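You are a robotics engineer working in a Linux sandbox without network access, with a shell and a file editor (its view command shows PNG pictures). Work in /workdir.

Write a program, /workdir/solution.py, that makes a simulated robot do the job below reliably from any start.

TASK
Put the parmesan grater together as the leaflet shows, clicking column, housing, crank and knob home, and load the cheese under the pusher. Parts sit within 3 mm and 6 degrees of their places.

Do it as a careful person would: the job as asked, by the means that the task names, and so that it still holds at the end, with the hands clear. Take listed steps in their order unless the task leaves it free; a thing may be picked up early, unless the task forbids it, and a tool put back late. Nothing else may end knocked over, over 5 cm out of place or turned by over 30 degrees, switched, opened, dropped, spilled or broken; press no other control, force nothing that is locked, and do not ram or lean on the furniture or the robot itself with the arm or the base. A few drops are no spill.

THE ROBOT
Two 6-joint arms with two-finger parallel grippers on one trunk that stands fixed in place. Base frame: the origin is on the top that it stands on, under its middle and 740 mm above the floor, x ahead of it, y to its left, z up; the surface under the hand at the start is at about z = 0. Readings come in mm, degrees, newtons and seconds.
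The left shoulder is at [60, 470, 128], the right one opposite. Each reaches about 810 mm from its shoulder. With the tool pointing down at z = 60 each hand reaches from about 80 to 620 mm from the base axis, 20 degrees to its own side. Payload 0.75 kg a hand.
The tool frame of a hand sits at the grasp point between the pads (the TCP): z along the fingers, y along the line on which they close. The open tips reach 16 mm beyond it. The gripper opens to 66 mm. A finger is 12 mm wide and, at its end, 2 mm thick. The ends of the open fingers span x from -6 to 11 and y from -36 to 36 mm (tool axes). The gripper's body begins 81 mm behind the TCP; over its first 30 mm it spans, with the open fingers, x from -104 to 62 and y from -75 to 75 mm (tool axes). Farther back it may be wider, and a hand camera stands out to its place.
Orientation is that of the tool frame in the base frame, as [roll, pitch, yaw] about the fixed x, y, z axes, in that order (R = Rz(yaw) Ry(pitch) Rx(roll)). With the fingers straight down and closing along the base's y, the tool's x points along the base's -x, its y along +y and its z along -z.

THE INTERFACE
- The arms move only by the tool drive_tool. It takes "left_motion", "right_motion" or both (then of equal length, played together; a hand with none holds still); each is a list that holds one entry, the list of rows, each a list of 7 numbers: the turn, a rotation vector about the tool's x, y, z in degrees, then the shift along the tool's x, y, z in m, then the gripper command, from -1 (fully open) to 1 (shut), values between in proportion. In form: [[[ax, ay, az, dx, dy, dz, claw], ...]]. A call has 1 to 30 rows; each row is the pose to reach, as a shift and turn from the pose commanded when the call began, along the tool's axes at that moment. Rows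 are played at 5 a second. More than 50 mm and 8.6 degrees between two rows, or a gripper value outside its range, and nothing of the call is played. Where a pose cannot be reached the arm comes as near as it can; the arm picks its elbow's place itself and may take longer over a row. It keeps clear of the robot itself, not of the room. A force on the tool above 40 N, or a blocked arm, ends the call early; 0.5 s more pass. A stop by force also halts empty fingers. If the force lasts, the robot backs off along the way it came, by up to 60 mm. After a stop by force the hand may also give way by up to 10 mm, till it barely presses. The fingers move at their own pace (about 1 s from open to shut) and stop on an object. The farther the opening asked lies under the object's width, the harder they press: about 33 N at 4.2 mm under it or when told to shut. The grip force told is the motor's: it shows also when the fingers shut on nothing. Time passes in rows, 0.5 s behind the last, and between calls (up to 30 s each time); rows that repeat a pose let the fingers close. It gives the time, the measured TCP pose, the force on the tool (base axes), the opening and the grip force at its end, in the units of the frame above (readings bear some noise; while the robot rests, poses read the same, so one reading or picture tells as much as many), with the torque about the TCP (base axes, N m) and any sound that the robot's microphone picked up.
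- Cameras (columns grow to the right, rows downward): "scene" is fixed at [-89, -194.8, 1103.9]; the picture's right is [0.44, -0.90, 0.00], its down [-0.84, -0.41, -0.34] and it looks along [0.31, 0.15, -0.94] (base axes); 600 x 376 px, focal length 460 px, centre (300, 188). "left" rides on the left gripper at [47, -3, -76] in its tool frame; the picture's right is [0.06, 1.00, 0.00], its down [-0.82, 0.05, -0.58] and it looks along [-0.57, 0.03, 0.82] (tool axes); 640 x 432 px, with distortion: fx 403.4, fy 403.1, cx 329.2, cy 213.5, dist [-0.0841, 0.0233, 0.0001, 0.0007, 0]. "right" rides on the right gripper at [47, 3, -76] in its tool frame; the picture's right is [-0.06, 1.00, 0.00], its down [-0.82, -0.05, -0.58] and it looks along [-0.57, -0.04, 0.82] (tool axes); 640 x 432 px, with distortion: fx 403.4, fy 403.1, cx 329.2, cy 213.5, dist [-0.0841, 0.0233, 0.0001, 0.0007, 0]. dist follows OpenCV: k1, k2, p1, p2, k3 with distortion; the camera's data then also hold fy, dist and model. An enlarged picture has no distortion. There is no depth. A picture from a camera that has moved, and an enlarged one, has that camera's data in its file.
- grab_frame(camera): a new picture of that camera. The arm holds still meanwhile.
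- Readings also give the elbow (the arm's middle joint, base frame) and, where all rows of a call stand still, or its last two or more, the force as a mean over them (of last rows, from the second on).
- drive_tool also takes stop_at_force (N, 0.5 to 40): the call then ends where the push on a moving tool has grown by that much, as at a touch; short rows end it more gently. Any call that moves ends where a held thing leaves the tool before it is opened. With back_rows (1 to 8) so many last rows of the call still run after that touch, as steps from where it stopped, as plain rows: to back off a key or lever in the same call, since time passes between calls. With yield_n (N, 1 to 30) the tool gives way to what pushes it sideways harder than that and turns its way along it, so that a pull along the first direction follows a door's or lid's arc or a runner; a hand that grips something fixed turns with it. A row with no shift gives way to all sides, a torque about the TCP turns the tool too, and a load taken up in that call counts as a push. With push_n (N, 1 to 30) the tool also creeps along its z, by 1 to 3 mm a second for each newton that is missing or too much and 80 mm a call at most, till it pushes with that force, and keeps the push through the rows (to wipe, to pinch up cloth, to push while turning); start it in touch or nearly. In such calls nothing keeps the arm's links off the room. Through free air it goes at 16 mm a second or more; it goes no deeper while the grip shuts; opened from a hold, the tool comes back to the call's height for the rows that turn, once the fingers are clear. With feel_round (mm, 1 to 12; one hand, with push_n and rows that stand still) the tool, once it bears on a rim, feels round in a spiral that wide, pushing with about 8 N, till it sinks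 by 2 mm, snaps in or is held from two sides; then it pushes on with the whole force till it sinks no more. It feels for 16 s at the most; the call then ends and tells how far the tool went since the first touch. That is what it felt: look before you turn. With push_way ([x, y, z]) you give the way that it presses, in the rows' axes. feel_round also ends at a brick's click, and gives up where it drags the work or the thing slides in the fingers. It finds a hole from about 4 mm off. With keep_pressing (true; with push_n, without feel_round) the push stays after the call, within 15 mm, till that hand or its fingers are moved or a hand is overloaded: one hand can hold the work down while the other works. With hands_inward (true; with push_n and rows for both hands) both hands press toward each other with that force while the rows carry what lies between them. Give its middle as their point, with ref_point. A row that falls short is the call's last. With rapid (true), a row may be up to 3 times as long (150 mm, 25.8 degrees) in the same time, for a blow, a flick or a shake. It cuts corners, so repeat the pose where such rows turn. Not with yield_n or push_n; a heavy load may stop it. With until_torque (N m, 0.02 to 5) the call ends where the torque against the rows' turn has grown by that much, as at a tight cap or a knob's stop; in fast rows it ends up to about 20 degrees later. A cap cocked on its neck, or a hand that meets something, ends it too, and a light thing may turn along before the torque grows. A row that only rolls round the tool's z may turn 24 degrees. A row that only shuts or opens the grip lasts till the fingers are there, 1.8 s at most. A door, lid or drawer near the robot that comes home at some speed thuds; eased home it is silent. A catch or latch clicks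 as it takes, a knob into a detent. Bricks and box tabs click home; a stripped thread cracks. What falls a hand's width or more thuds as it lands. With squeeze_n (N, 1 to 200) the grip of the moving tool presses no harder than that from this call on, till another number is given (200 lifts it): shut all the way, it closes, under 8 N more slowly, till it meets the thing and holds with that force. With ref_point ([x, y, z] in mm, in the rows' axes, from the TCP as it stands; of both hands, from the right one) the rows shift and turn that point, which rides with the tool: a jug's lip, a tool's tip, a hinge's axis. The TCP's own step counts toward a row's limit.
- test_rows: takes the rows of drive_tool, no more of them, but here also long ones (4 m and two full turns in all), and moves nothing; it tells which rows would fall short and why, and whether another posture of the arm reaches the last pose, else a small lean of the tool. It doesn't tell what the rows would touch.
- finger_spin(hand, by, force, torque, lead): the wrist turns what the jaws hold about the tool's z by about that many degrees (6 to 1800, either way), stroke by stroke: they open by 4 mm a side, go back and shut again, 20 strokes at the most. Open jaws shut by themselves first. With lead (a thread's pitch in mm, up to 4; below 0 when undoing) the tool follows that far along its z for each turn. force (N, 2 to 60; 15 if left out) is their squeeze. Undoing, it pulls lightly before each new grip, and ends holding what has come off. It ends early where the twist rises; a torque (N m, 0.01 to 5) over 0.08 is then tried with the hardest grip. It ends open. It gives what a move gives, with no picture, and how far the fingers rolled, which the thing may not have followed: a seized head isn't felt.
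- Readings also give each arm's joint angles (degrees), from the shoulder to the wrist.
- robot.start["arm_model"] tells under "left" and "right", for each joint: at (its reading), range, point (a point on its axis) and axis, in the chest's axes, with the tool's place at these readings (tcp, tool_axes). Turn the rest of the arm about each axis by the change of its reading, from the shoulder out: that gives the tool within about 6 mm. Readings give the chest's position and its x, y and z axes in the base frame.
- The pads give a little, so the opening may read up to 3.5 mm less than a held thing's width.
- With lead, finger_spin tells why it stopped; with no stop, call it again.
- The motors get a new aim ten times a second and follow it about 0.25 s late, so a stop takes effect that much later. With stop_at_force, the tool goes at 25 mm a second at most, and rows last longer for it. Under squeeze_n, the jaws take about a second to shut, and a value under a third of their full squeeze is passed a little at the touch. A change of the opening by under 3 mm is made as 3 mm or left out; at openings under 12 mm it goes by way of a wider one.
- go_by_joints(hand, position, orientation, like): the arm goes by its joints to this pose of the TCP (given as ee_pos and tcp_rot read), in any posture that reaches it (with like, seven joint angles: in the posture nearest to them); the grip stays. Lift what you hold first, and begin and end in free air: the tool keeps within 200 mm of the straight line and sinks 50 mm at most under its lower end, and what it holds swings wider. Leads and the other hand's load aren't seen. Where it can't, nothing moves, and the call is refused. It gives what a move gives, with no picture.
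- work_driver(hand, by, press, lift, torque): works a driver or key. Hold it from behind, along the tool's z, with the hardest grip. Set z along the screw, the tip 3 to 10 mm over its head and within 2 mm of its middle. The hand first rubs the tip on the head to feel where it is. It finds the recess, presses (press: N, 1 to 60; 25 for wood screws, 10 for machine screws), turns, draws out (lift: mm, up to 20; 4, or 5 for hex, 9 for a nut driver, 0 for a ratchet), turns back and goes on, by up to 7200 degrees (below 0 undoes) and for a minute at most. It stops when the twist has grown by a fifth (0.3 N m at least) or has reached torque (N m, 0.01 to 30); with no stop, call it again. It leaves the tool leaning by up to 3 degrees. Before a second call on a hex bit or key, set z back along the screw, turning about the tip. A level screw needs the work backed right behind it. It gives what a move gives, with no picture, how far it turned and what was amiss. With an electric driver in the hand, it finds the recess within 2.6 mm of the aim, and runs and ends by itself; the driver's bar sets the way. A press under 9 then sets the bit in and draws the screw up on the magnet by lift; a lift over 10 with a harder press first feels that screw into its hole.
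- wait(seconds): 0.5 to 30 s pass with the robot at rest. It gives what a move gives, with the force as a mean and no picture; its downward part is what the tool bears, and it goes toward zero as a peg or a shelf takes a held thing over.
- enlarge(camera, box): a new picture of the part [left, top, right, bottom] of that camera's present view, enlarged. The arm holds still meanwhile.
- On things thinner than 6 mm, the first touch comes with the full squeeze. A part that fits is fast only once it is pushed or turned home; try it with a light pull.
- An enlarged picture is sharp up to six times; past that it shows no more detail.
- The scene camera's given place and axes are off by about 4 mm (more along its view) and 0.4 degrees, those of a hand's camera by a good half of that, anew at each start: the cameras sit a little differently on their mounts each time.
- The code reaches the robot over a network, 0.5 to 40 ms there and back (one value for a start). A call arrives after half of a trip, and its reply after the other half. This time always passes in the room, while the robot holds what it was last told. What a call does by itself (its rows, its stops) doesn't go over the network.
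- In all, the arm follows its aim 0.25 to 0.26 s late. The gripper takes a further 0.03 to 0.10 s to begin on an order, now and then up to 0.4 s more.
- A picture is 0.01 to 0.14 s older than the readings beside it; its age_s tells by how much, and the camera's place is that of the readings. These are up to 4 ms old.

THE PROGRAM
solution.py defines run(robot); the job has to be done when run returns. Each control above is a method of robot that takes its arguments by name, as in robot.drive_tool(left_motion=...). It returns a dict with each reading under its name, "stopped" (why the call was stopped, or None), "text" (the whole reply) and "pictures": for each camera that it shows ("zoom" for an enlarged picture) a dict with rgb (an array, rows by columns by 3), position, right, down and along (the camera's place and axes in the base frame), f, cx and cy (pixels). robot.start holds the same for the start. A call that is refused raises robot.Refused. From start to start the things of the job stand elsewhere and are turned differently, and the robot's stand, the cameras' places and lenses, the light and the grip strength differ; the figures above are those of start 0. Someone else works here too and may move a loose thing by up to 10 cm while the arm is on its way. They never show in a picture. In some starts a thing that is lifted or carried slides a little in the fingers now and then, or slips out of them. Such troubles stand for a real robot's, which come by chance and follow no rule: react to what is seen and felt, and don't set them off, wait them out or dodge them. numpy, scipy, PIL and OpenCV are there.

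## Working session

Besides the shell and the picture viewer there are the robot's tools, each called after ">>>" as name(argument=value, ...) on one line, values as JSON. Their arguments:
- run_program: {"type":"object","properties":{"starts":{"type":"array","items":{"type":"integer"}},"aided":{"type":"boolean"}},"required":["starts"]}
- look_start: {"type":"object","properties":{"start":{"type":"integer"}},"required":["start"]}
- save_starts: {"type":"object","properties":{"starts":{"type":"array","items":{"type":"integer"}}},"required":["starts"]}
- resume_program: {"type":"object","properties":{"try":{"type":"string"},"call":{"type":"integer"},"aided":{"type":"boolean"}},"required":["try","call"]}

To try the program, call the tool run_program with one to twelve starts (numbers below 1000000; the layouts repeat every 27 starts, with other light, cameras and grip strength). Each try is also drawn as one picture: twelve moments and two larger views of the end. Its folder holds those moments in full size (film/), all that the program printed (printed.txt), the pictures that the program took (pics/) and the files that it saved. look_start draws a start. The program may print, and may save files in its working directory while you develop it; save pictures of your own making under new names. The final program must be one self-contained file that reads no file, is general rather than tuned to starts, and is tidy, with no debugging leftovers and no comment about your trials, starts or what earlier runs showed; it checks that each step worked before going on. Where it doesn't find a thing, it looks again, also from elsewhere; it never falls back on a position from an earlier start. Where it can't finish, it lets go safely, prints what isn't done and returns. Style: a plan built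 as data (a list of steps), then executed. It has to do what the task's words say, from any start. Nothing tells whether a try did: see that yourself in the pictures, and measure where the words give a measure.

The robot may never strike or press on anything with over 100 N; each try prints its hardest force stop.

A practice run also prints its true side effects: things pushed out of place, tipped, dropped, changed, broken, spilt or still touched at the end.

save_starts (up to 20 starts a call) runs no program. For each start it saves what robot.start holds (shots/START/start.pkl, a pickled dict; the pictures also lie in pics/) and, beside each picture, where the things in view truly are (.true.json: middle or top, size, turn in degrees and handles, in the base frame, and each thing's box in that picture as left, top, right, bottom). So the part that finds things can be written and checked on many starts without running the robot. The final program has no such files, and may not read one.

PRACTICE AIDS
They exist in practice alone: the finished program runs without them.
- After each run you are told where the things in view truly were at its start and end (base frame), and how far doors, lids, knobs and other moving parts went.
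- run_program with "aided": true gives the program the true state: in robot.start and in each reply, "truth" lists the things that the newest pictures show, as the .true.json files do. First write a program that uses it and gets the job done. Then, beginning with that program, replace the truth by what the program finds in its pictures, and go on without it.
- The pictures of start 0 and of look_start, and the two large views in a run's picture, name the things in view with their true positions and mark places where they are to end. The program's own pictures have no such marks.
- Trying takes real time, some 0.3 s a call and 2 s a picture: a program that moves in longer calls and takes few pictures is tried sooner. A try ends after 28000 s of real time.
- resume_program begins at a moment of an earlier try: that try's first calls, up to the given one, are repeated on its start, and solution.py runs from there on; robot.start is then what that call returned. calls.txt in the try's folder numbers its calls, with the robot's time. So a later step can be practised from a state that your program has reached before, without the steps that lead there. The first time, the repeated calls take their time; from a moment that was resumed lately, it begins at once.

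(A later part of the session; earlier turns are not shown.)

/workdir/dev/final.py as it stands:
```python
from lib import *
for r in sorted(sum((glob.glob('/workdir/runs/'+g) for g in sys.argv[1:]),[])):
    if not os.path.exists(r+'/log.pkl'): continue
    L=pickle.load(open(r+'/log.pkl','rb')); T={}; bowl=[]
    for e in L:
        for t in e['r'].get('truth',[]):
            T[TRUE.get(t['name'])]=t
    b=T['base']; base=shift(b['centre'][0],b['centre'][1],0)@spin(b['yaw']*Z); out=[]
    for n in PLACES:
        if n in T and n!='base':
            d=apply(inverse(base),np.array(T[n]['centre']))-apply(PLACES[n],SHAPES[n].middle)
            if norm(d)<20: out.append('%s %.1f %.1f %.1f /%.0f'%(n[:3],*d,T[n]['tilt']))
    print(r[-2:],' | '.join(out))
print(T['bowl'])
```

>>> run_program(starts=[59,77,55,58,60,63,64,68,70], aided=true)

```text
start 59: the program ran to its end; ended at 806 s after 522 calls; force stops 0; side effects: none; picture: runs/021_start59/film.png
truly, at the start (base frame, mm): grater base middle [296.0, -25.0, 19.0], turned -76.0 degrees; cheese bowl middle [392.0, 205.0, 35.0], turned -90.0 degrees; grating drum middle [228.0, 226.0, 46.0], turned -70.0 degrees; grater hopper middle [420.0, -418.0, 23.0], turned -96.0 degrees; parmesan chunk middle [305.0, 366.0, 16.0], turned -135.0 degrees; cheese pusher middle [522.0, -313.0, 19.0], turned 111.0 degrees; grater column middle [138.0, -351.0, 41.0], turned -66.0 degrees; grater housing middle [307.0, -236.0, 71.0], turned -102.0 degrees; grater crank middle [194.0, -252.0, 26.0], turned 102.0 degrees; grater knob middle [270.0, -369.0, 29.0], turned -94.0 degrees; small parts board middle [320.0, 230.0, 13.0], turned -90.0 degrees; wide parts board middle [320.0, -290.0, 12.0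], turned -90.0 degrees; leaflet middle [610.0, -52.0, 133.0], turned -89.0 degrees; roasting pan middle [550.0, 375.0, 12.0], turned -90.0 degrees
truly, at the end (base frame, mm): grater base middle [296.0, -26.0, 19.0], turned -75.0 degrees; cheese bowl middle [284.0, 19.0, 41.0], turned -40.0 degrees; grating drum middle [306.0, -63.0, 132.0], turned -165.0 degrees; grater hopper middle [306.0, -67.0, 206.0], turned 14.0 degrees; parmesan chunk middle [307.0, -66.0, 171.0], turned 46.0 degrees; cheese pusher middle [306.0, -68.0, 220.0], turned 104.0 degrees; grater column middle [307.0, -67.0, 59.0], turned 104.0 degrees; grater housing middle [307.0, -67.0, 143.0], turned -76.0 degrees; grater crank middle [318.0, -113.0, 103.0], turned -163.0 degrees; grater knob middle [320.0, -125.0, 70.0], turned 14.0 degrees; wide parts board middle [320.0, -290.0, 12.0], turned -90.0 degrees; small parts board middle [320.0, 230.0, 13.0], turned -90.0 degrees; orange t-shirt middle [282.0, 536.0, 32.0], its own corners (two of the hem, then the upper outer ends) [[361.0, 540.0, 1.0], [289.0, 532.0, 1.0], [233.0, 634.0, 1.0], [337.0, 459.0, 1.0]], the middle of its top edge [198.0, 559.0, 5.0], 20% lying open; roasting pan middle [550.0, 375.0, 12.0], turned -90.0 degrees; red napkin middle [298.0, -618.0, 20.0], its own corners [[263.0, -562.0, 1.0], [216.0, -631.0, 3.0], [271.0, -699.0, 16.0], [410.0, -534.0, 24.0]], 24% lying open
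The grater is put together and loaded.

start 77: the program ran to its end; ended at 838 s after 571 calls; force stops 0; side effects: none; picture: runs/021_start77/film.png
truly, at the start (base frame, mm): grater base middle [279.0, 82.0, 19.0], turned -94.0 degrees; cheese bowl middle [362.0, 345.0, 35.0], turned 69.0 degrees; grating drum middle [228.0, 326.0, 46.0], turned -74.0 degrees; grater hopper middle [458.0, -304.0, 22.0], turned -45.0 degrees; parmesan chunk middle [198.0, 423.0, 28.0], turned 129.0 degrees; cheese pusher middle [379.0, -101.0, 45.0], turned 73.0 degrees; grater column middle [213.0, -250.0, 53.0], turned -27.0 degrees; grater housing middle [510.0, -99.0, 55.0], turned 93.0 degrees; grater crank middle [136.0, -241.0, 14.0], turned -142.0 degrees; grater knob middle [344.0, -248.0, 29.0], turned -15.0 degrees; small parts board middle [320.0, 330.0, 13.0], turned -90.0 degrees; red napkin middle [297.0, -518.0, 20.0], its own corners [[263.0, -462.0, 1.0], [216.0, -531.0, 3.0], [271.0, -599.0, 16.0], [409.0, -434.0, 24.0]], 24% lying open; leaflet middle [616.0, 77.0, 133.0], turned -88.0 degrees; table caddy middle [547.0, -513.0, 13.0], turned -90.0 degrees; roasting pan middle [550.0, 475.0, 12.0], turned -90.0 degrees; wide parts board middle [320.0, -190.0, 12.0], turned -90.0 degrees
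truly, at the end (base frame, mm): grater base middle [279.0, 81.0, 19.0], turned -93.0 degrees; cheese bowl middle [281.0, 125.0, 41.0], turned -54.0 degrees; grating drum middle [277.0, 43.0, 132.0], turned -4.0 degrees; grater hopper middle [277.0, 40.0, 206.0], turned 177.0 degrees; parmesan chunk middle [276.0, 37.0, 171.0], turned 178.0 degrees; cheese pusher middle [279.0, 39.0, 220.0], turned -3.0 degrees; grater column middle [277.0, 39.0, 59.0], turned 87.0 degrees; grater housing middle [277.0, 39.0, 143.0], turned -93.0 degrees; grater crank middle [275.0, -9.0, 103.0], turned -5.0 degrees; grater knob middle [275.0, -21.0, 70.0], turned -3.0 degrees; small parts board middle [320.0, 330.0, 13.0], turned -90.0 degrees; red napkin middle [297.0, -518.0, 20.0], its own corners [[263.0, -462.0, 1.0], [216.0, -531.0, 3.0], [271.0, -599.0, 16.0], [409.0, -434.0, 24.0]], 24% lying open; wide parts board middle [320.0, -190.0, 12.0], turned -90.0 degrees; roasting pan middle [550.0, 475.0, 12.0], turned -90.0 degrees; orange t-shirt middle [282.0, 636.0, 32.0], its own corners (two of the hem, then the upper outer ends) [[361.0, 640.0, 1.0], [289.0, 632.0, 1.0], [233.0, 734.0, 1.0], [337.0, 559.0, 1.0]], the middle of its top edge [198.0, 659.0, 5.0], 20% lying open; table caddy middle [547.0, -513.0, 13.0], turned -90.0 degrees
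The grater is put together and loaded.

start 55: the program ran to its end; ended at 958 s after 578 calls; force stops 0; side effects: none; picture: runs/021_start55/film.png
truly, at the start (base frame, mm): grater base middle [267.0, -22.0, 19.0], turned -93.0 degrees; cheese bowl middle [366.0, 250.0, 35.0], turned -90.0 degrees; grating drum middle [202.0, 270.0, 46.0], turned -72.0 degrees; grater hopper middle [372.0, -383.0, 28.0], turned 169.0 degrees; parmesan chunk middle [356.0, 333.0, 28.0], turned -139.0 degrees; cheese pusher middle [295.0, -239.0, 45.0], turned 83.0 degrees; grater column middle [163.0, -239.0, 41.0], turned -11.0 degrees; grater housing middle [405.0, -292.0, 71.0], turned 176.0 degrees; grater crank middle [201.0, -380.0, 26.0], turned -83.0 degrees; small parts board middle [294.0, 275.0, 13.0], turned -90.0 degrees; wide parts board middle [320.0, -290.0, 12.0], turned -90.0 degrees; leaflet middle [588.0, -69.0, 133.0], turned -91.0 degrees; roasting pan middle [550.0, 375.0, 12.0], turned -90.0 degrees
truly, at the end (base frame, mm): grater base middle [267.0, -23.0, 19.0], turned -93.0 degrees; cheese bowl middle [269.0, 21.0, 41.0], turned -136.0 degrees; grating drum middle [265.0, -61.0, 132.0], turned -2.0 degrees; grater hopper middle [265.0, -65.0, 206.0], turned 177.0 degrees; parmesan chunk middle [266.0, -65.0, 171.0], turned -3.0 degrees; cheese pusher middle [267.0, -64.0, 220.0], turned -93.0 degrees; grater column middle [265.0, -65.0, 59.0], turned -93.0 degrees; grater housing middle [265.0, -65.0, 143.0], turned -93.0 degrees; grater crank middle [263.0, -113.0, 103.0], turned 0.0 degrees; grater knob middle [263.0, -125.0, 70.0], turned -3.0 degrees; wide parts board middle [320.0, -290.0, 12.0], turned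 -90.0 degrees; small parts board middle [294.0, 275.0, 13.0], turned -90.0 degrees; orange t-shirt middle [282.0, 536.0, 32.0], its own corners (two of the hem, then the upper outer ends) [[361.0, 540.0, 1.0], [289.0, 532.0, 1.0], [233.0, 634.0, 1.0], [337.0, 459.0, 1.0]], the middle of its top edge [198.0, 559.0, 5.0], 20% lying open; roasting pan middle [550.0, 375.0, 12.0], turned -90.0 degrees; red napkin middle [297.0, -618.0, 20.0], its own corners [[263.0, -562.0, 1.0], [216.0, -631.0, 3.0], [271.0, -699.0, 16.0], [409.0, -534.0, 24.0]], 24% lying open; leaflet middle [588.0, -69.0, 133.0], turned -91.0 degrees
crank: the crank is no longer where it was
cheese: the cheese cannot be fitted as it is held
The grater is put together and loaded.

start 58: the program ran to its end; ended at 941 s after 616 calls; force stops 0; side effects: none; picture: runs/021_start58/film.png
truly, at the start (base frame, mm): grater base middle [327.0, 62.0, 19.0], turned -91.0 degrees; cheese bowl middle [392.0, 305.0, 35.0], turned -90.0 degrees; grating drum middle [228.0, 326.0, 46.0], turned -69.0 degrees; grater hopper middle [348.0, -253.0, 28.0], turned 1.0 degrees; parmesan chunk middle [335.0, 469.0, 16.0], turned -109.0 degrees; cheese pusher middle [329.0, -99.0, 45.0], turned -85.0 degrees; grater column middle [112.0, -255.0, 15.0], turned -165.0 degrees; grater housing middle [440.0, -110.0, 71.0], turned -14.0 degrees; grater crank middle [207.0, -295.0, 26.0], turned -115.0 degrees; grater knob middle [165.0, -78.0, 12.0], turned -97.0 degrees; small parts board middle [320.0, 330.0, 13.0], turned -90.0 degrees; wide parts board middle [320.0, -190.0, 12.0], turned -90.0 degrees; leaflet middle [594.0, 82.0, 133.0], turned -90.0 degrees
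truly, at the end (base frame, mm): grater base middle [328.0, 61.0, 19.0], turned -91.0 degrees; cheese bowl middle [327.0, 106.0, 41.0], turned -153.0 degrees; grating drum middle [327.0, 23.0, 132.0], turned -2.0 degrees; grater hopper middle [326.0, 19.0, 206.0], turned -1.0 degrees; parmesan chunk middle [328.0, 18.0, 171.0], turned -176.0 degrees; cheese pusher middle [327.0, 18.0, 219.0], turned -91.0 degrees; grater column middle [327.0, 19.0, 59.0], turned -91.0 degrees; grater housing middle [327.0, 19.0, 143.0], turned -91.0 degrees; grater crank middle [326.0, -29.0, 103.0], turned -6.0 degrees; grater knob middle [327.0, -41.0, 70.0], turned -1.0 degrees; small parts board middle [320.0, 330.0, 13.0], turned -90.0 degrees; red napkin middle [297.0, -518.0, 20.0], its own corners [[263.0, -462.0, 1.0], [216.0, -531.0, 3.0], [271.0, -599.0, 16.0], [409.0, -434.0, 24.0]], 24% lying open; wide parts board middle [320.0, -190.0, 12.0], turned -90.0 degrees; roasting pan middle [550.0, 475.0, 12.0], turned -90.0 degrees; orange t-shirt middle [282.0, 636.0, 32.0], its own corners (two of the hem, then the upper outer ends) [[361.0, 640.0, 1.0], [289.0, 632.0, 1.0], [233.0, 734.0, 1.0], [337.0, 559.0, 1.0]], the middle of its top edge [198.0, 659.0, 5.0], 20% lying open; table caddy middle [547.0, -513.0, 13.0], turned -90.0 degrees
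The grater is put together and loaded.

start 60: the program ran to its end; ended at 779 s after 505 calls; force stops 0; side effects: none; picture: runs/021_start60/film.png
truly, at the start (base frame, mm): grater base middle [318.0, -15.0, 19.0], turned -87.0 degrees; cheese bowl middle [377.0, 266.0, 35.0], turned -162.0 degrees; grating drum middle [228.0, 226.0, 46.0], turned -71.0 degrees; grater hopper middle [455.0, -406.0, 24.0], turned 157.0 degrees; parmesan chunk middle [261.0, 367.0, 16.0], turned 0.0 degrees; cheese pusher middle [289.0, -326.0, 45.0], turned -23.0 degrees; grater column middle [149.0, -243.0, 41.0], turned 123.0 degrees; grater housing middle [455.0, -219.0, 71.0], turned -75.0 degrees; grater crank middle [195.0, -313.0, 26.0], turned -4.0 degrees; grater knob middle [369.0, -406.0, 17.0], turned -9.0 degrees; small parts board middle [320.0, 230.0, 13.0], turned -90.0 degrees; wide parts board middle [325.0, -284.0, 12.0], turned -89.0 degrees; leaflet middle [612.0, -48.0, 133.0], turned -90.0 degrees; roasting pan middle [550.0, 375.0, 12.0], turned -90.0 degrees
truly, at the end (base frame, mm): grater base middle [319.0, -16.0, 19.0], turned -88.0 degrees; cheese bowl middle [318.0, 29.0, 41.0], turned 126.0 degrees; grating drum middle [321.0, -54.0, 132.0], turned 2.0 degrees; grater hopper middle [321.0, -58.0, 206.0], turned 2.0 degrees; parmesan chunk middle [321.0, -59.0, 171.0], turned -178.0 degrees; cheese pusher middle [323.0, -57.0, 220.0], turned -178.0 degrees; grater column middle [321.0, -58.0, 59.0], turned -88.0 degrees; grater housing middle [321.0, -58.0, 143.0], turned -88.0 degrees; grater crank middle [323.0, -106.0, 103.0], turned 3.0 degrees; grater knob middle [324.0, -118.0, 70.0], turned -178.0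 degrees; wide parts board middle [325.0, -284.0, 12.0], turned -89.0 degrees; small parts board middle [320.0, 230.0, 13.0], turned -90.0 degrees; orange t-shirt middle [282.0, 536.0, 32.0], its own corners (two of the hem, then the upper outer ends) [[361.0, 540.0, 1.0], [289.0, 532.0, 1.0], [233.0, 634.0, 1.0], [337.0, 459.0, 1.0]], the middle of its top edge [198.0, 559.0, 5.0], 20% lying open; roasting pan middle [550.0, 375.0, 12.0], turned -90.0 degrees; red napkin middle [298.0, -618.0, 20.0], its own corners [[263.0, -562.0, 1.0], [216.0, -631.0, 3.0], [271.0, -699.0, 16.0], [410.0, -534.0, 24.0]], 24% lying open
The grater is put together and loaded.

start 63: the program ran to its end; ended at 1066 s after 737 calls; force stops 1, the hardest at 40 N; side effects: none; picture: runs/021_start63/film.png
truly, at the start (base frame, mm): grater base middle [291.0, -29.0, 19.0], turned -109.0 degrees; cheese bowl middle [383.0, 327.0, 35.0], turned -15.0 degrees; grating drum middle [204.0, 283.0, 46.0], turned -75.0 degrees; grater hopper middle [368.0, -353.0, 28.0], turned -164.0 degrees; parmesan chunk middle [298.0, 228.0, 28.0], turned 106.0 degrees; cheese pusher middle [311.0, -261.0, 45.0], turned -36.0 degrees; grater column middle [195.0, -269.0, 53.0], turned 53.0 degrees; grater housing middle [389.0, -249.0, 71.0], turned -86.0 degrees; grater crank middle [173.0, -348.0, 23.0], turned 46.0 degrees; grater knob middle [436.0, -185.0, 29.0], turned -86.0 degrees; wide parts board middle [317.0, -297.0, 12.0], turned -86.0 degrees; small parts board middle [296.0, 278.0, 13.0], turned -96.0 degrees; leaflet middle [601.0, -42.0, 133.0], turned -89.0 degrees; roasting pan middle [550.0, 375.0, 12.0], turned -90.0 degrees
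truly, at the end (base frame, mm): grater base middle [292.0, -32.0, 19.0], turned -109.0 degrees; cheese bowl middle [308.0, 10.0, 41.0], turned -39.0 degrees; grating drum middle [279.0, -68.0, 132.0], turned -20.0 degrees; grater hopper middle [278.0, -72.0, 206.0], turned -109.0 degrees; parmesan chunk middle [278.0, -73.0, 171.0], turned -19.0 degrees; cheese pusher middle [279.0, -72.0, 219.0], turned 161.0 degrees; grater column middle [278.0, -71.0, 59.0], turned 71.0 degrees; grater housing middle [278.0, -71.0, 143.0], turned -109.0 degrees; grater crank middle [264.0, -117.0, 103.0], turned -21.0 degrees; grater knob middle [261.0, -129.0, 70.0], turned 161.0 degrees; wide parts board middle [317.0, -297.0, 12.0], turned -86.0 degrees; small parts board middle [296.0, 278.0, 13.0], turned -96.0 degrees; orange t-shirt middle [282.0, 536.0, 32.0], its own corners (two of the hem, then the upper outer ends) [[361.0, 540.0, 1.0], [289.0, 532.0, 1.0], [233.0, 634.0, 1.0], [337.0, 459.0, 1.0]], the middle of its top edge [198.0, 559.0, 5.0], 20% lying open; roasting pan middle [550.0, 375.0, 12.0], turned -90.0 degrees; red napkin middle [298.0, -618.0, 20.0], its own corners [[263.0, -562.0, 1.0], [216.0, -631.0, 3.0], [271.0, -699.0, 16.0], [410.0, -534.0, 24.0]], 24% lying open
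crank: there is no way to take hold of the crank
crank: the crank cannot be fitted as it is held
The grater is put together and loaded.

start 64: the program ran to its end; ended at 820 s after 531 calls; force stops 0; side effects: none; picture: runs/021_start64/film.png
truly, at the start (base frame, mm): grater base middle [319.0, 81.0, 19.0], turned -107.0 degrees; cheese bowl middle [394.0, 380.0, 35.0], turned -180.0 degrees; grating drum middle [218.0, 376.0, 46.0], turned -80.0 degrees; grater hopper middle [379.0, -277.0, 28.0], turned -90.0 degrees; parmesan chunk middle [272.0, 348.0, 28.0], turned 12.0 degrees; cheese pusher middle [291.0, -97.0, 45.0], turned -54.0 degrees; grater column middle [156.0, -293.0, 41.0], turned 96.0 degrees; grater housing middle [369.0, -182.0, 71.0], turned 121.0 degrees; grater crank middle [159.0, -181.0, 21.0], turned -34.0 degrees; grater knob middle [287.0, -225.0, 29.0], turned -136.0 degrees; small parts board middle [309.0, 363.0, 13.0], turned -101.0 degrees; wide parts board middle [320.0, -190.0, 12.0], turned -90.0 degrees; leaflet middle [602.0, 27.0, 133.0], turned -91.0 degrees; roasting pan middle [550.0, 475.0, 12.0], turned -90.0 degrees
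truly, at the end (base frame, mm): grater base middle [319.0, 80.0, 19.0], turned -107.0 degrees; cheese bowl middle [333.0, 121.0, 41.0], turned -143.0 degrees; grating drum middle [307.0, 43.0, 132.0], turned 163.0 degrees; grater hopper middle [306.0, 39.0, 206.0], turned -108.0 degrees; cheese pusher middle [305.0, 39.0, 220.0], turned 73.0 degrees; grater housing middle [306.0, 40.0, 143.0], turned -108.0 degrees; grater crank middle [291.0, -6.0, 103.0], turned 164.0 degrees; small parts board middle [309.0, 363.0, 13.0], turned -101.0 degrees; red napkin middle [298.0, -518.0, 20.0], its own corners [[263.0, -462.0, 1.0], [216.0, -531.0, 3.0], [271.0, -599.0, 16.0], [410.0, -434.0, 24.0]], 24% lying open; wide parts board middle [320.0, -190.0, 12.0], turned -90.0 degrees; orange t-shirt middle [282.0, 636.0, 32.0], its own corners (two of the hem, then the upper outer ends) [[361.0, 640.0, 1.0], [289.0, 632.0, 1.0], [233.0, 734.0, 1.0], [336.0, 559.0, 1.0]], the middle of its top edge [198.0, 659.0, 5.0], 20% lying open; roasting pan middle [550.0, 475.0, 12.0], turned -90.0 degrees; table caddy middle [547.0, -513.0, 13.0], turned -90.0 degrees
The grater is put together and loaded.

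start 68: the program ran to its end; ended at 926 s after 573 calls; force stops 0; side effects: none; picture: runs/021_start68/film.png
truly, at the start (base frame, mm): grater base middle [278.0, 128.0, 19.0], turned -106.0 degrees; cheese bowl middle [395.0, 483.0, 35.0], turned -13.0 degrees; grating drum middle [214.0, 397.0, 46.0], turned -73.0 degrees; grater hopper middle [423.0, -266.0, 25.0], turned -127.0 degrees; parmesan chunk middle [316.0, 344.0, 28.0], turned -16.0 degrees; cheese pusher middle [343.0, -180.0, 45.0], turned 180.0 degrees; grater column middle [179.0, -116.0, 53.0], turned 143.0 degrees; grater housing middle [420.0, -63.0, 71.0], turned 144.0 degrees; grater crank middle [145.0, -198.0, 20.0], turned 34.0 degrees; grater knob middle [333.0, -251.0, 29.0], turned -115.0 degrees; small parts board middle [306.0, 396.0, 13.0], turned -93.0 degrees; red napkin middle [297.0, -468.0, 20.0], its own corners [[263.0, -412.0, 1.0], [216.0, -481.0, 3.0], [271.0, -549.0, 16.0], [409.0, -384.0, 24.0]], 24% lying open; roasting pan middle [550.0, 525.0, 12.0], turned -90.0 degrees; orange t-shirt middle [282.0, 686.0, 32.0], its own corners (two of the hem, then the upper outer ends) [[361.0, 690.0, 1.0], [289.0, 682.0, 1.0], [233.0, 784.0, 1.0], [337.0, 609.0, 1.0]], the middle of its top edge [198.0, 709.0, 5.0], 20% lying open; table caddy middle [547.0, -463.0, 13.0], turned -90.0 degrees; leaflet middle [597.0, 110.0, 133.0], turned -95.0 degrees
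truly, at the end (base frame, mm): grater base middle [279.0, 128.0, 19.0], turned -106.0 degrees; cheese bowl middle [293.0, 171.0, 41.0], turned 19.0 degrees; grating drum middle [268.0, 92.0, 132.0], turned -17.0 degrees; grater hopper middle [267.0, 88.0, 206.0], turned 73.0 degrees; parmesan chunk middle [268.0, 89.0, 171.0], turned -17.0 degrees; cheese pusher middle [268.0, 87.0, 220.0], turned 163.0 degrees; grater column middle [267.0, 88.0, 59.0], turned -107.0 degrees; grater housing middle [267.0, 88.0, 143.0], turned -107.0 degrees; small parts board middle [306.0, 395.0, 13.0], turned -93.0 degrees; red napkin middle [297.0, -468.0, 20.0], its own corners [[263.0, -412.0, 1.0], [216.0, -481.0, 3.0], [271.0, -549.0, 16.0], [409.0, -384.0, 24.0]], 24% lying open; wide parts board middle [312.0, -147.0, 12.0], turned -87.0 degrees; table caddy middle [547.0, -463.0, 13.0], turned -90.0 degrees; roasting pan middle [550.0, 525.0, 12.0], turned -90.0 degrees; leaflet middle [597.0, 110.0, 133.0], turned -95.0 degrees; orange t-shirt middle [282.0, 686.0, 32.0], its own corners (two of the hem, then the upper outer ends) [[361.0, 690.0, 1.0], [289.0, 682.0, 1.0], [233.0, 784.0, 1.0], [337.0, 609.0, 1.0]], the middle of its top edge [198.0, 709.0, 5.0], 20% lying open
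cheese: the cheese is no longer where it was
cheese: the cheese does not sit in its place
The grater is put together and loaded.

start 70: the program ran to its end; ended at 848 s after 564 calls; force stops 0; side effects: none; picture: runs/021_start70/film.png
truly, at the start (base frame, mm): grater base middle [309.0, -12.0, 19.0], turned -96.0 degrees; cheese bowl middle [409.0, 271.0, 35.0], turned 166.0 degrees; grating drum middle [228.0, 226.0, 46.0], turned -64.0 degrees; grater hopper middle [420.0, -371.0, 28.0], turned 153.0 degrees; parmesan chunk middle [274.0, 350.0, 21.0], turned 96.0 degrees; cheese pusher middle [527.0, -286.0, 19.0], turned -171.0 degrees; grater column middle [89.0, -303.0, 19.0], turned 91.0 degrees; grater housing middle [457.0, -200.0, 71.0], turned 75.0 degrees; grater crank middle [232.0, -351.0, 26.0], turned -109.0 degrees; grater knob middle [287.0, -311.0, 29.0], turned -9.0 degrees; wide parts board middle [326.0, -286.0, 12.0], turned -94.0 degrees; small parts board middle [320.0, 230.0, 13.0], turned -90.0 degrees; leaflet middle [611.0, -41.0, 133.0], turned -91.0 degrees; roasting pan middle [550.0, 375.0, 12.0], turned -90.0 degrees
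truly, at the end (base frame, mm): grater base middle [310.0, -12.0, 19.0], turned -96.0 degrees; cheese bowl middle [314.0, 34.0, 41.0], turned 40.0 degrees; grating drum middle [306.0, -50.0, 132.0], turned -5.0 degrees; grater hopper middle [305.0, -54.0, 206.0], turned 85.0 degrees; parmesan chunk middle [307.0, -53.0, 171.0], turned -98.0 degrees; cheese pusher middle [305.0, -53.0, 220.0], turned 175.0 degrees; grater column middle [305.0, -54.0, 59.0], turned -96.0 degrees; grater housing middle [305.0, -54.0, 143.0], turned -96.0 degrees; grater crank middle [301.0, -102.0, 103.0], turned 38.0 degrees; grater knob middle [299.0, -114.0, 70.0], turned -6.0 degrees; wide parts board middle [326.0, -286.0, 12.0], turned -94.0 degrees; small parts board middle [320.0, 230.0, 13.0], turned -90.0 degrees; orange t-shirt middle [282.0, 536.0, 32.0], its own corners (two of the hem, then the upper outer ends) [[361.0, 540.0, 1.0], [289.0, 532.0, 1.0], [233.0, 634.0, 1.0], [337.0, 459.0, 1.0]], the middle of its top edge [198.0, 559.0, 5.0], 20% lying open; roasting pan middle [550.0, 375.0, 12.0], turned -90.0 degrees; red napkin middle [297.0, -618.0, 20.0], its own corners [[263.0, -562.0, 1.0], [216.0, -631.0, 3.0], [271.0, -699.0, 16.0], [409.0, -534.0, 24.0]], 24% lying open
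The grater is put together and loaded.
```

```bash
cd /workdir; (cd dev; python final.py '021_*' | head -9); grep -H MISHAP runs/021*/trace.txt | cut -c10-250; grep -H -E "inserted cheese|vote (funnel|hopper)|fit cheese|narrow" runs/021*/trace.txt | cut -c10-140 | sed 's/trace.txt://'; grep -E "hold |regrip|fit |inserted|MISHAP|TEXT|grip |STEP" runs/021_start63/trace.txt | awk '/STEP crank/{f=1} /STEP hopper/{f=0} f' | cut -c1-220
```

```text
55 bow 0.2 -0.3 -0.5 /0 | col -0.4 0.2 -0.0 /0 | hou -0.4 0.2 -0.0 /0 | dru -0.3 -0.0 -0.0 /90 | cra -0.8 0.7 -0.0 /90 | kno -0.8 1.3 -0.0 /90 | hop -0.4 0.2 -0.0 /0 | che -0.4 1.2 -0.0 /3 | pus -1.5 2.1 0.5 /3
58 bow -0.8 -1.8 -0.5 /0 | col -0.4 -0.3 -0.0 /0 | hou -0.4 -0.3 -0.0 /0 | dru -0.4 -0.3 -0.0 /90 | cra -0.9 -0.4 -0.0 /90 | kno -0.9 0.8 -0.0 /90 | hop -0.4 -1.3 -0.0 /0 | che 0.6 0.8 -0.0 /91 | pus 0.6 -0.2 -0.5 /1
59 bow -2.4 0.1 -0.5 /0 | col 0.0 0.0 0.0 /0 | hou 0.0 0.0 0.0 /0 | dru -0.1 0.1 0.0 /90 | cra -1.2 -1.3 0.0 /90 | kno -1.1 -2.4 0.0 /90 | hop -0.2 -1.0 0.0 /0 | che -0.9 0.3 0.0 /90 | pus 0.8 -1.2 0.5 /0
60 bow -0.8 0.6 -0.5 /0 | col -0.4 0.5 0.0 /0 | hou -0.4 0.5 0.0 /0 | dru -0.4 0.7 0.0 /90 | cra -0.8 0.9 0.0 /90 | kno -0.8 1.4 0.0 /90 | hop -0.4 0.5 0.0 /0 | che 0.6 0.5 0.0 /90 | pus -1.3 2.6 0.5 /3
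63 bow -0.7 1.5 -0.5 /0 | col -1.0 -0.5 0.0 /0 | hou -1.0 -0.5 0.0 /0 | dru -0.1 -0.6 0.0 /90 | cra -1.4 1.2 0.0 /90 | kno -1.1 2.3 0.0 /90 | hop -0.0 -0.2 0.0 /0 | che 0.9 0.1 0.0 /90 | pus -0.3 0.7 -0.5 /1
64 bow 0.9 1.4 -0.5 /0 | col -0.3 -0.7 0.0 /0 | hou -0.3 -0.7 0.0 /0 | dru 0.5 -0.7 0.0 /90 | cra -0.5 -1.6 0.0 /90 | kno 0.2 -1.9 0.0 /90 | hop 0.6 -0.4 0.0 /0 | che -2.3 -1.3 0.0 /2 | pus 0.9 -1.4 0.5 /2
68 bow -1.0 1.6 -0.5 /0 | col -0.6 -0.5 -0.0 /0 | hou -0.6 -0.5 -0.0 /0 | dru -0.8 -0.7 -0.0 /90 | cra -1.3 -0.3 -0.0 /90 | kno -1.3 1.1 -0.0 /90 | hop -0.6 -0.5 -0.0 /0 | che -1.9 0.2 -0.0 /3 | pus 0.0 0.7 0.5 /3
70 bow -2.0 -0.8 -0.5 /0 | col -0.1 -0.6 0.0 /0 | hou -0.1 -0.6 0.0 /0 | dru -0.2 -0.0 0.0 /90 | cra -0.5 0.5 0.0 /90 | kno -0.3 -0.3 0.0 /90 | hop -0.1 -0.6 0.0 /0 | che -1.3 1.3 0.0 /2 | pus -1.1 -0.7 0.5 /2
77 bow 0.2 -0.3 -0.5 /0 | col -0.4 0.2 -0.0 /0 | hou -0.4 0.2 -0.0 /0 | dru -0.3 -0.0 -0.0 /90 | cra -0.8 0.7 -0.0 /90 | kno -0.8 1.3 -0.0 /90 | hop -1.4 0.1 -0.0 /0 | che 1.7 -0.7 -0.0 /90 | pus -0.5 2.2 0.5 /2
start55/trace.txt:246 p78 401s MISHAP the crank is no longer where it was confirm assemble>fetch>take>grip>confirm
start55/trace.txt:468 p144 783s MISHAP the cheese cannot be fitted as it is held bring assemble>fit>bring
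start63/trace.txt:298 p85 415s MISHAP there is no way to take hold of the crank fetch assemble>fetch
start63/trace.txt:446 p116 609s MISHAP the crank cannot be fitted as it is held bring assemble>fit>bring
start68/trace.txt:419 p124 659s MISHAP the cheese is no longer where it was confirm assemble>fetch>take>grip>confirm
start68/trace.txt:473 p141 750s MISHAP the cheese does not sit in its place verify assemble>verify
start55/468 p144 783s fit cheese inf pad [-18.48  -0.15  15.26] z [ 0.94 -0.09  0.33] y [-0.09 -1.    0.  ]
start55/480 p144 796s narrow cheese 37.4 37.8
start55/488 p146 810s vote funnel 0.0
start55/490 p147 816s vote hopper 0.71
start55/504 p153 848s fit cheese 2.38 pad [ 0.93  0.05 -0.58] z [0.49 0.03 0.87] y [-0.01  1.   -0.03]
start55/521 p158 871s inserted cheese [ 0.38 42.44  0.12] 1.52 False
start55/524 p159 874s narrow cheese 37.7 38.1
start55/529 p160 883s vote funnel 0.0
start55/531 p161 888s vote hopper 0.7
start58/487 p139 767s fit cheese 2.39 pad [-15.88  -0.44  14.95] z [0.88 0.01 0.47] y [ 0.   -1.    0.01]
start58/505 p144 790s inserted cheese [ 0.21 41.56  0.22] -0.75 False
start58/508 p145 792s narrow cheese 38.4 37.9
start58/513 p146 803s vote funnel 0.0
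start58/515 p147 808s vote hopper 0.72
start59/420 p125 653s fit cheese 2.41 pad [-16.39   2.11  16.43] z [0.86 0.5  0.  ] y [-0.    0.01 -1.  ]
start59/439 p130 676s inserted cheese [ 0.32 41.79  0.09] -0.52 False
start59/442 p131 679s narrow cheese 38.4 37.9
start59/447 p132 688s vote funnel 0.0
start59/449 p133 693s vote hopper 0.67
start60/431 p131 676s fit cheese 2.65 pad [-1.66 -0.51 -0.68] z [-0.51 -0.    0.86] y [ 0. -1. -0.]
start60/448 p136 700s inserted cheese [ 0.6  42.64  0.24] -1.23 False
start60/451 p137 703s narrow cheese 37.7 38.1
start60/456 p138 712s vote funnel 0.0
start60/458 p139 718s vote hopper 0.72
start63/658 p176 957s fit cheese 1.28 pad [-0.69 19.85 15.73] z [-0.71 -0.7  -0.  ] y [ 0.01 -0.   -1.  ]
start63/679 p181 984s inserted cheese [ 1.15 41.12  0.29] 1.05 False
start63/682 p182 987s narrow cheese 38.1 37.8
start63/687 p183 996s vote funnel 0.0
start63/689 p184 1001s vote hopper 0.72
start64/453 p135 700s fit cheese 1.16 pad [ 2.08 -0.26 34.56] z [ 0.25  0.02 -0.97] y [ 0.01 -1.   -0.01]
start64/473 p140 725s inserted cheese [ 0.47 42.83  0.12] 0.11 False
start64/476 p141 728s narrow cheese 37.4 37.7
start64/481 p142 738s vote funnel 0.0
start64/483 p143 742s vote hopper 0.76
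start68/426 p126 673s vote funnel 0.0
start68/428 p127 679s vote hopper 0.69
start68/441 p133 708s fit cheese 1.45 pad [-0.63  0.06 31.15] z [-0.    0.01 -1.  ] y [-0.    1.    0.01]
start68/463 p138 735s inserted cheese [ 1.8  39.55  0.27] 1.38 False
start68/466 p139 738s narrow cheese 38.6 38.1
start68/471 p140 746s vote funnel 0.39
start68/480 p143 770s vote funnel 0.3
start68/501 p151 825s fit cheese 1.7 pad [-11.39   0.28  31.76] z [ 0.25 -0.01 -0.97] y [ 0.01  1.   -0.01]
start68/517 p156 847s inserted cheese [ 0.23 40.86  0.33] -1.47 False
start68/520 p157 850s narrow cheese 38.4 37.9
start68/525 p158 858s vote funnel 0.0
start68/527 p159 864s vote hopper 0.72
start70/464 p132 690s fit cheese 1.68 pad [-1.06  0.64 -3.29] z [-0.51  0.01  0.86] y [-0.01 -1.    0.  ]
start70/479 p137 710s inserted cheese [ 0.46 39.89  0.27] -1.11 False
start70/482 p138 713s narrow cheese 38.4 38.0
start70/487 p139 722s vote funnel 0.0
start70/489 p140 728s vote hopper 0.67
start77/501 p144 740s fit cheese 5.75 pad [0.61 0.46 0.72] z [0.7  0.01 0.72] y [ 0.01 -1.   -0.  ]
start77/516 p149 759s inserted cheese [ 0.44 41.83  0.29] 0.43 False
start77/519 p150 762s narrow cheese 37.4 37.8
start77/524 p151 769s vote funnel 0.0
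start77/526 p152 775s vote hopper 0.7
244 p75 350s STEP crank
258 p77 367s hold crank None inf  pusher
262 p79 376s regrip pusher right 1.93 [ 335. -450.   -0.] up [-0. -0.  1.]
270 p82 384s grip pusher right opening 40.8 42 [ 42.  10. 109.  -2.  74.  -5.]
298 p85 415s hold crank None inf  None
298 p85 415s MISHAP there is no way to take hold of the crank fetch assemble>fetch
315 p88 436s hold crank None inf  None
315 p88 436s regrip crank right 8.47 [ 227. -322.   12.] up [-0.  0.  1.]
322 p91 445s grip crank right opening 24.5 26 [ 56. -10. 149.  -4.  60.  23.]
340 p94 469s hold crank right 3.63 [ 0.06 -0.25 -0.97] None
348 p97 482s grip crank right opening 24.5 26 [ 52.  -5. 139. -12.  55. -40.]
350 p98 484s fit crank 2.37 pad [ 1.45  0.14 14.86] z [ 0.26 -0.01 -0.97] y [-0.01 -1.    0.  ]
371 p103 519s grip drum left opening 52.7 53 [ 52.  24.  85.  46.  56. -79.]
394 p106 544s inserted crank [ 1.   -6.52  0.63] 0.46 False
405 p107 557s fit crank 6.07 pad [ 3.5   0.23 10.66] z [ 0.31  0.01 -0.95] y [ 0.03 -1.    0.  ]
416 p112 576s grip drum left opening 52.0 53 [ 52.  24.  86.  47.  55. -80.]
434 p115 594s TEXT stops so far: 1, the hardest at 40 N | stopped in row 4 (right hand): the force on the tool passed its limit at 40 N (the readings are from after the stop); the commanded pose is now the measured one
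435 p115 596s TEXT stops so far: 1, the hardest at 40 N
435 p115 597s inserted crank [1.39 0.83 0.13] inf False
436 p115 597s TEXT stops so far: 1, the hardest at 40 N
437 p115 598s TEXT stops so far: 1, the hardest at 40 N
438 p115 599s TEXT stops so far: 1, the hardest at 40 N
439 p115 600s TEXT stops so far: 1, the hardest at 40 N
440 p115 601s TEXT stops so far: 1, the hardest at 40 N
441 p115 602s TEXT stops so far: 1, the hardest at 40 N
442 p115 602s TEXT stops so far: 1, the hardest at 40 N
443 p115 604s TEXT stops so far: 1, the hardest at 40 N
444 p115 606s TEXT stops so far: 1, the hardest at 40 N
445 p115 607s TEXT stops so far: 1, the hardest at 40 N
446 p116 609s fit crank inf pad [3.85 0.3  9.34] z [ 0.32  0.02 -0.95] y [ 0.04 -1.   -0.01]
446 p116 609s MISHAP the crank cannot be fitted as it is held bring assemble>fit>bring
447 p116 609s TEXT stops so far: 1, the hardest at 40 N
448 p116 611s TEXT stops so far: 1, the hardest at 40 N
449 p116 612s TEXT stops so far: 1, the hardest at 40 N
450 p116 619s TEXT stops so far: 1, the hardest at 40 N
451 p116 625s TEXT stops so far: 1, the hardest at 40 N
452 p116 626s TEXT stops so far: 1, the hardest at 40 N
453 p116 627s TEXT stops so far: 1, the hardest at 40 N
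454 p116 628s TEXT stops so far: 1, the hardest at 40 N
455 p116 629s TEXT stops so far: 1, the hardest at 40 N
456 p116 630s TEXT stops so far: 1, the hardest at 40 N
457 p116 630s TEXT stops so far: 1, the hardest at 40 N
458 p116 632s TEXT stops so far: 1, the hardest at 40 N
459 p116 632s TEXT stops so far: 1, the hardest at 40 N
460 p116 634s TEXT stops so far: 1, the hardest at 40 N
461 p116 635s TEXT stops so far: 1, the hardest at 40 N
462 p116 637s TEXT stops so far: 1, the hardest at 40 N
463 p116 638s TEXT stops so far: 1, the hardest at 40 N
464 p116 642s TEXT stops so far: 1, the hardest at 40 N
465 p116 645s TEXT stops so far: 1, the hardest at 40 N
467 p117 648s TEXT stops so far: 1, the hardest at 40 N
469 p118 650s TEXT stops so far: 1, the hardest at 40 N
471 p119 652s TEXT stops so far: 1, the hardest at 40 N
472 p119 655s TEXT stops so far: 1, the hardest at 40 N
474 p120 658s TEXT stops so far: 1, the hardest at 40 N
475 p121 664s hold crank right 4.31 [ 0.07 -0.24 -0.97] None
476 p121 664s TEXT stops so far: 1, the hardest at 40 N
478 p122 672s TEXT stops so far: 1, the hardest at 40 N
480 p123 673s TEXT stops so far: 1, the hardest at 40 N
482 p124 674s TEXT stops so far: 1, the hardest at 40 N
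482 p124 676s grip crank right opening 24.5 26 [ 53.  -5. 138. -12.  55. -36.]
483 p124 676s TEXT stops so far: 1, the hardest at 40 N
484 p125 678s fit crank 3.04 pad [-0.95  0.11 14.71] z [ 0.26  0.01 -0.97] y [ 0. -1. -0.]
485 p125 678s TEXT stops so far: 1, the hardest at 40 N
486 p125 685s TEXT stops so far: 1, the hardest at 40 N
487 p125 689s TEXT stops so far: 1, the hardest at 40 N
490 p127 694s TEXT stops so far: 1, the hardest at 40 N
491 p127 702s TEXT stops so far: 1, the hardest at 40 N
493 p128 703s TEXT stops so far: 1, the hardest at 40 N
494 p128 704s TEXT stops so far: 1, the hardest at 40 N
496 p129 705s TEXT stops so far: 1, the hardest at 40 N
498 p130 707s TEXT stops so far: 1, the hardest at 40 N
498 p130 708s grip drum left opening 52.0 53 [ 52.  24.  85.  47.  55. -79.]
500 p131 708s TEXT stops so far: 1, the hardest at 40 N
502 p132 710s TEXT stops so far: 1, the hardest at 40 N
503 p132 711s TEXT stops so far: 1, the hardest at 40 N
505 p133 712s TEXT stops so far: 1, the hardest at 40 N
506 p133 713s TEXT stops so far: 1, the hardest at 40 N
507 p133 715s TEXT stops so far: 1, the hardest at 40 N
508 p133 716s TEXT stops so far: 1, the hardest at 40 N
509 p133 717s TEXT stops so far: 1, the hardest at 40 N
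510 p133 719s TEXT stops so far: 1, the hardest at 40 N
511 p133 720s TEXT stops so far: 1, the hardest at 40 N
512 p133 721s TEXT stops so far: 1, the hardest at 40 N
513 p133 723s TEXT stops so far: 1, the hardest at 40 N
514 p133 724s TEXT stops so far: 1, the hardest at 40 N
515 p133 725s TEXT heard: snap | stops so far: 1, the hardest at 40 N
516 p133 726s TEXT stops so far: 1, the hardest at 40 N
516 p133 728s inserted crank [ 0.82 -1.81  0.16] -1.33 True
517 p133 728s TEXT stops so far: 1, the hardest at 40 N
518 p133 729s TEXT stops so far: 1, the hardest at 40 N
519 p133 731s TEXT stops so far: 1, the hardest at 40 N
520 p133 733s TEXT stops so far: 1, the hardest at 40 N
521 p133 735s TEXT stops so far: 1, the hardest at 40 N
522 p133 736s TEXT stops so far: 1, the hardest at 40 N
524 p135 738s STEP knob
525 p135 738s TEXT stops so far: 1, the hardest at 40 N
526 p135 742s TEXT stops so far: 1, the hardest at 40 N
527 p135 748s TEXT stops so far: 1, the hardest at 40 N
529 p136 750s TEXT stops so far: 1, the hardest at 40 N
530 p137 755s hold knob right 2.79 [ 0.07 -0.49 -0.87] None
531 p137 755s TEXT stops so far: 1, the hardest at 40 N
533 p138 764s TEXT stops so far: 1, the hardest at 40 N
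535 p139 766s TEXT stops so far: 1, the hardest at 40 N
537 p140 767s TEXT stops so far: 1, the hardest at 40 N
537 p140 769s grip knob right opening 22.8 24 [ 47.  42.  68. -21.  89. -43.]
538 p140 769s TEXT stops so far: 1, the hardest at 40 N
539 p141 770s fit knob 1.77 pad [ 0.42  0.42 23.65] z [-0.25 -0.42 -0.87] y [-0.86  0.51 -0.  ]
540 p141 770s TEXT stops so far: 1, the hardest at 40 N
541 p141 778s TEXT stops so far: 1, the hardest at 40 N
542 p141 779s TEXT stops so far: 1, the hardest at 40 N
545 p143 783s TEXT stops so far: 1, the hardest at 40 N
547 p144 791s TEXT stops so far: 1, the hardest at 40 N
548 p144 792s TEXT stops so far: 1, the hardest at 40 N
549 p144 793s TEXT stops so far: 1, the hardest at 40 N
551 p145 794s TEXT stops so far: 1, the hardest at 40 N
552 p145 795s TEXT stops so far: 1, the hardest at 40 N
554 p146 796s TEXT stops so far: 1, the hardest at 40 N
554 p146 798s grip drum left opening 52.0 53 [ 52.  24.  85.  46.  55. -79.]
556 p147 798s TEXT stops so far: 1, the hardest at 40 N
558 p148 800s TEXT stops so far: 1, the hardest at 40 N
559 p148 801s TEXT stops so far: 1, the hardest at 40 N
561 p149 802s TEXT stops so far: 1, the hardest at 40 N
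562 p149 803s TEXT stops so far: 1, the hardest at 40 N
563 p149 804s TEXT stops so far: 1, the hardest at 40 N
564 p149 806s TEXT stops so far: 1, the hardest at 40 N
565 p149 807s TEXT stops so far: 1, the hardest at 40 N
566 p149 808s TEXT stops so far: 1, the hardest at 40 N
567 p149 810s TEXT stops so far: 1, the hardest at 40 N
568 p149 811s TEXT stops so far: 1, the hardest at 40 N
569 p149 812s TEXT stops so far: 1, the hardest at 40 N
570 p149 814s TEXT heard: snap | stops so far: 1, the hardest at 40 N
571 p149 815s TEXT stops so far: 1, the hardest at 40 N
571 p149 816s inserted knob [ 2.05 -0.01  0.32] 0.66 True
572 p149 816s TEXT stops so far: 1, the hardest at 40 N
573 p149 818s TEXT stops so far: 1, the hardest at 40 N
574 p149 819s TEXT stops so far: 1, the hardest at 40 N
575 p149 821s TEXT stops so far: 1, the hardest at 40 N
576 p149 823s TEXT stops so far: 1, the hardest at 40 N
577 p149 824s TEXT stops so far: 1, the hardest at 40 N
```

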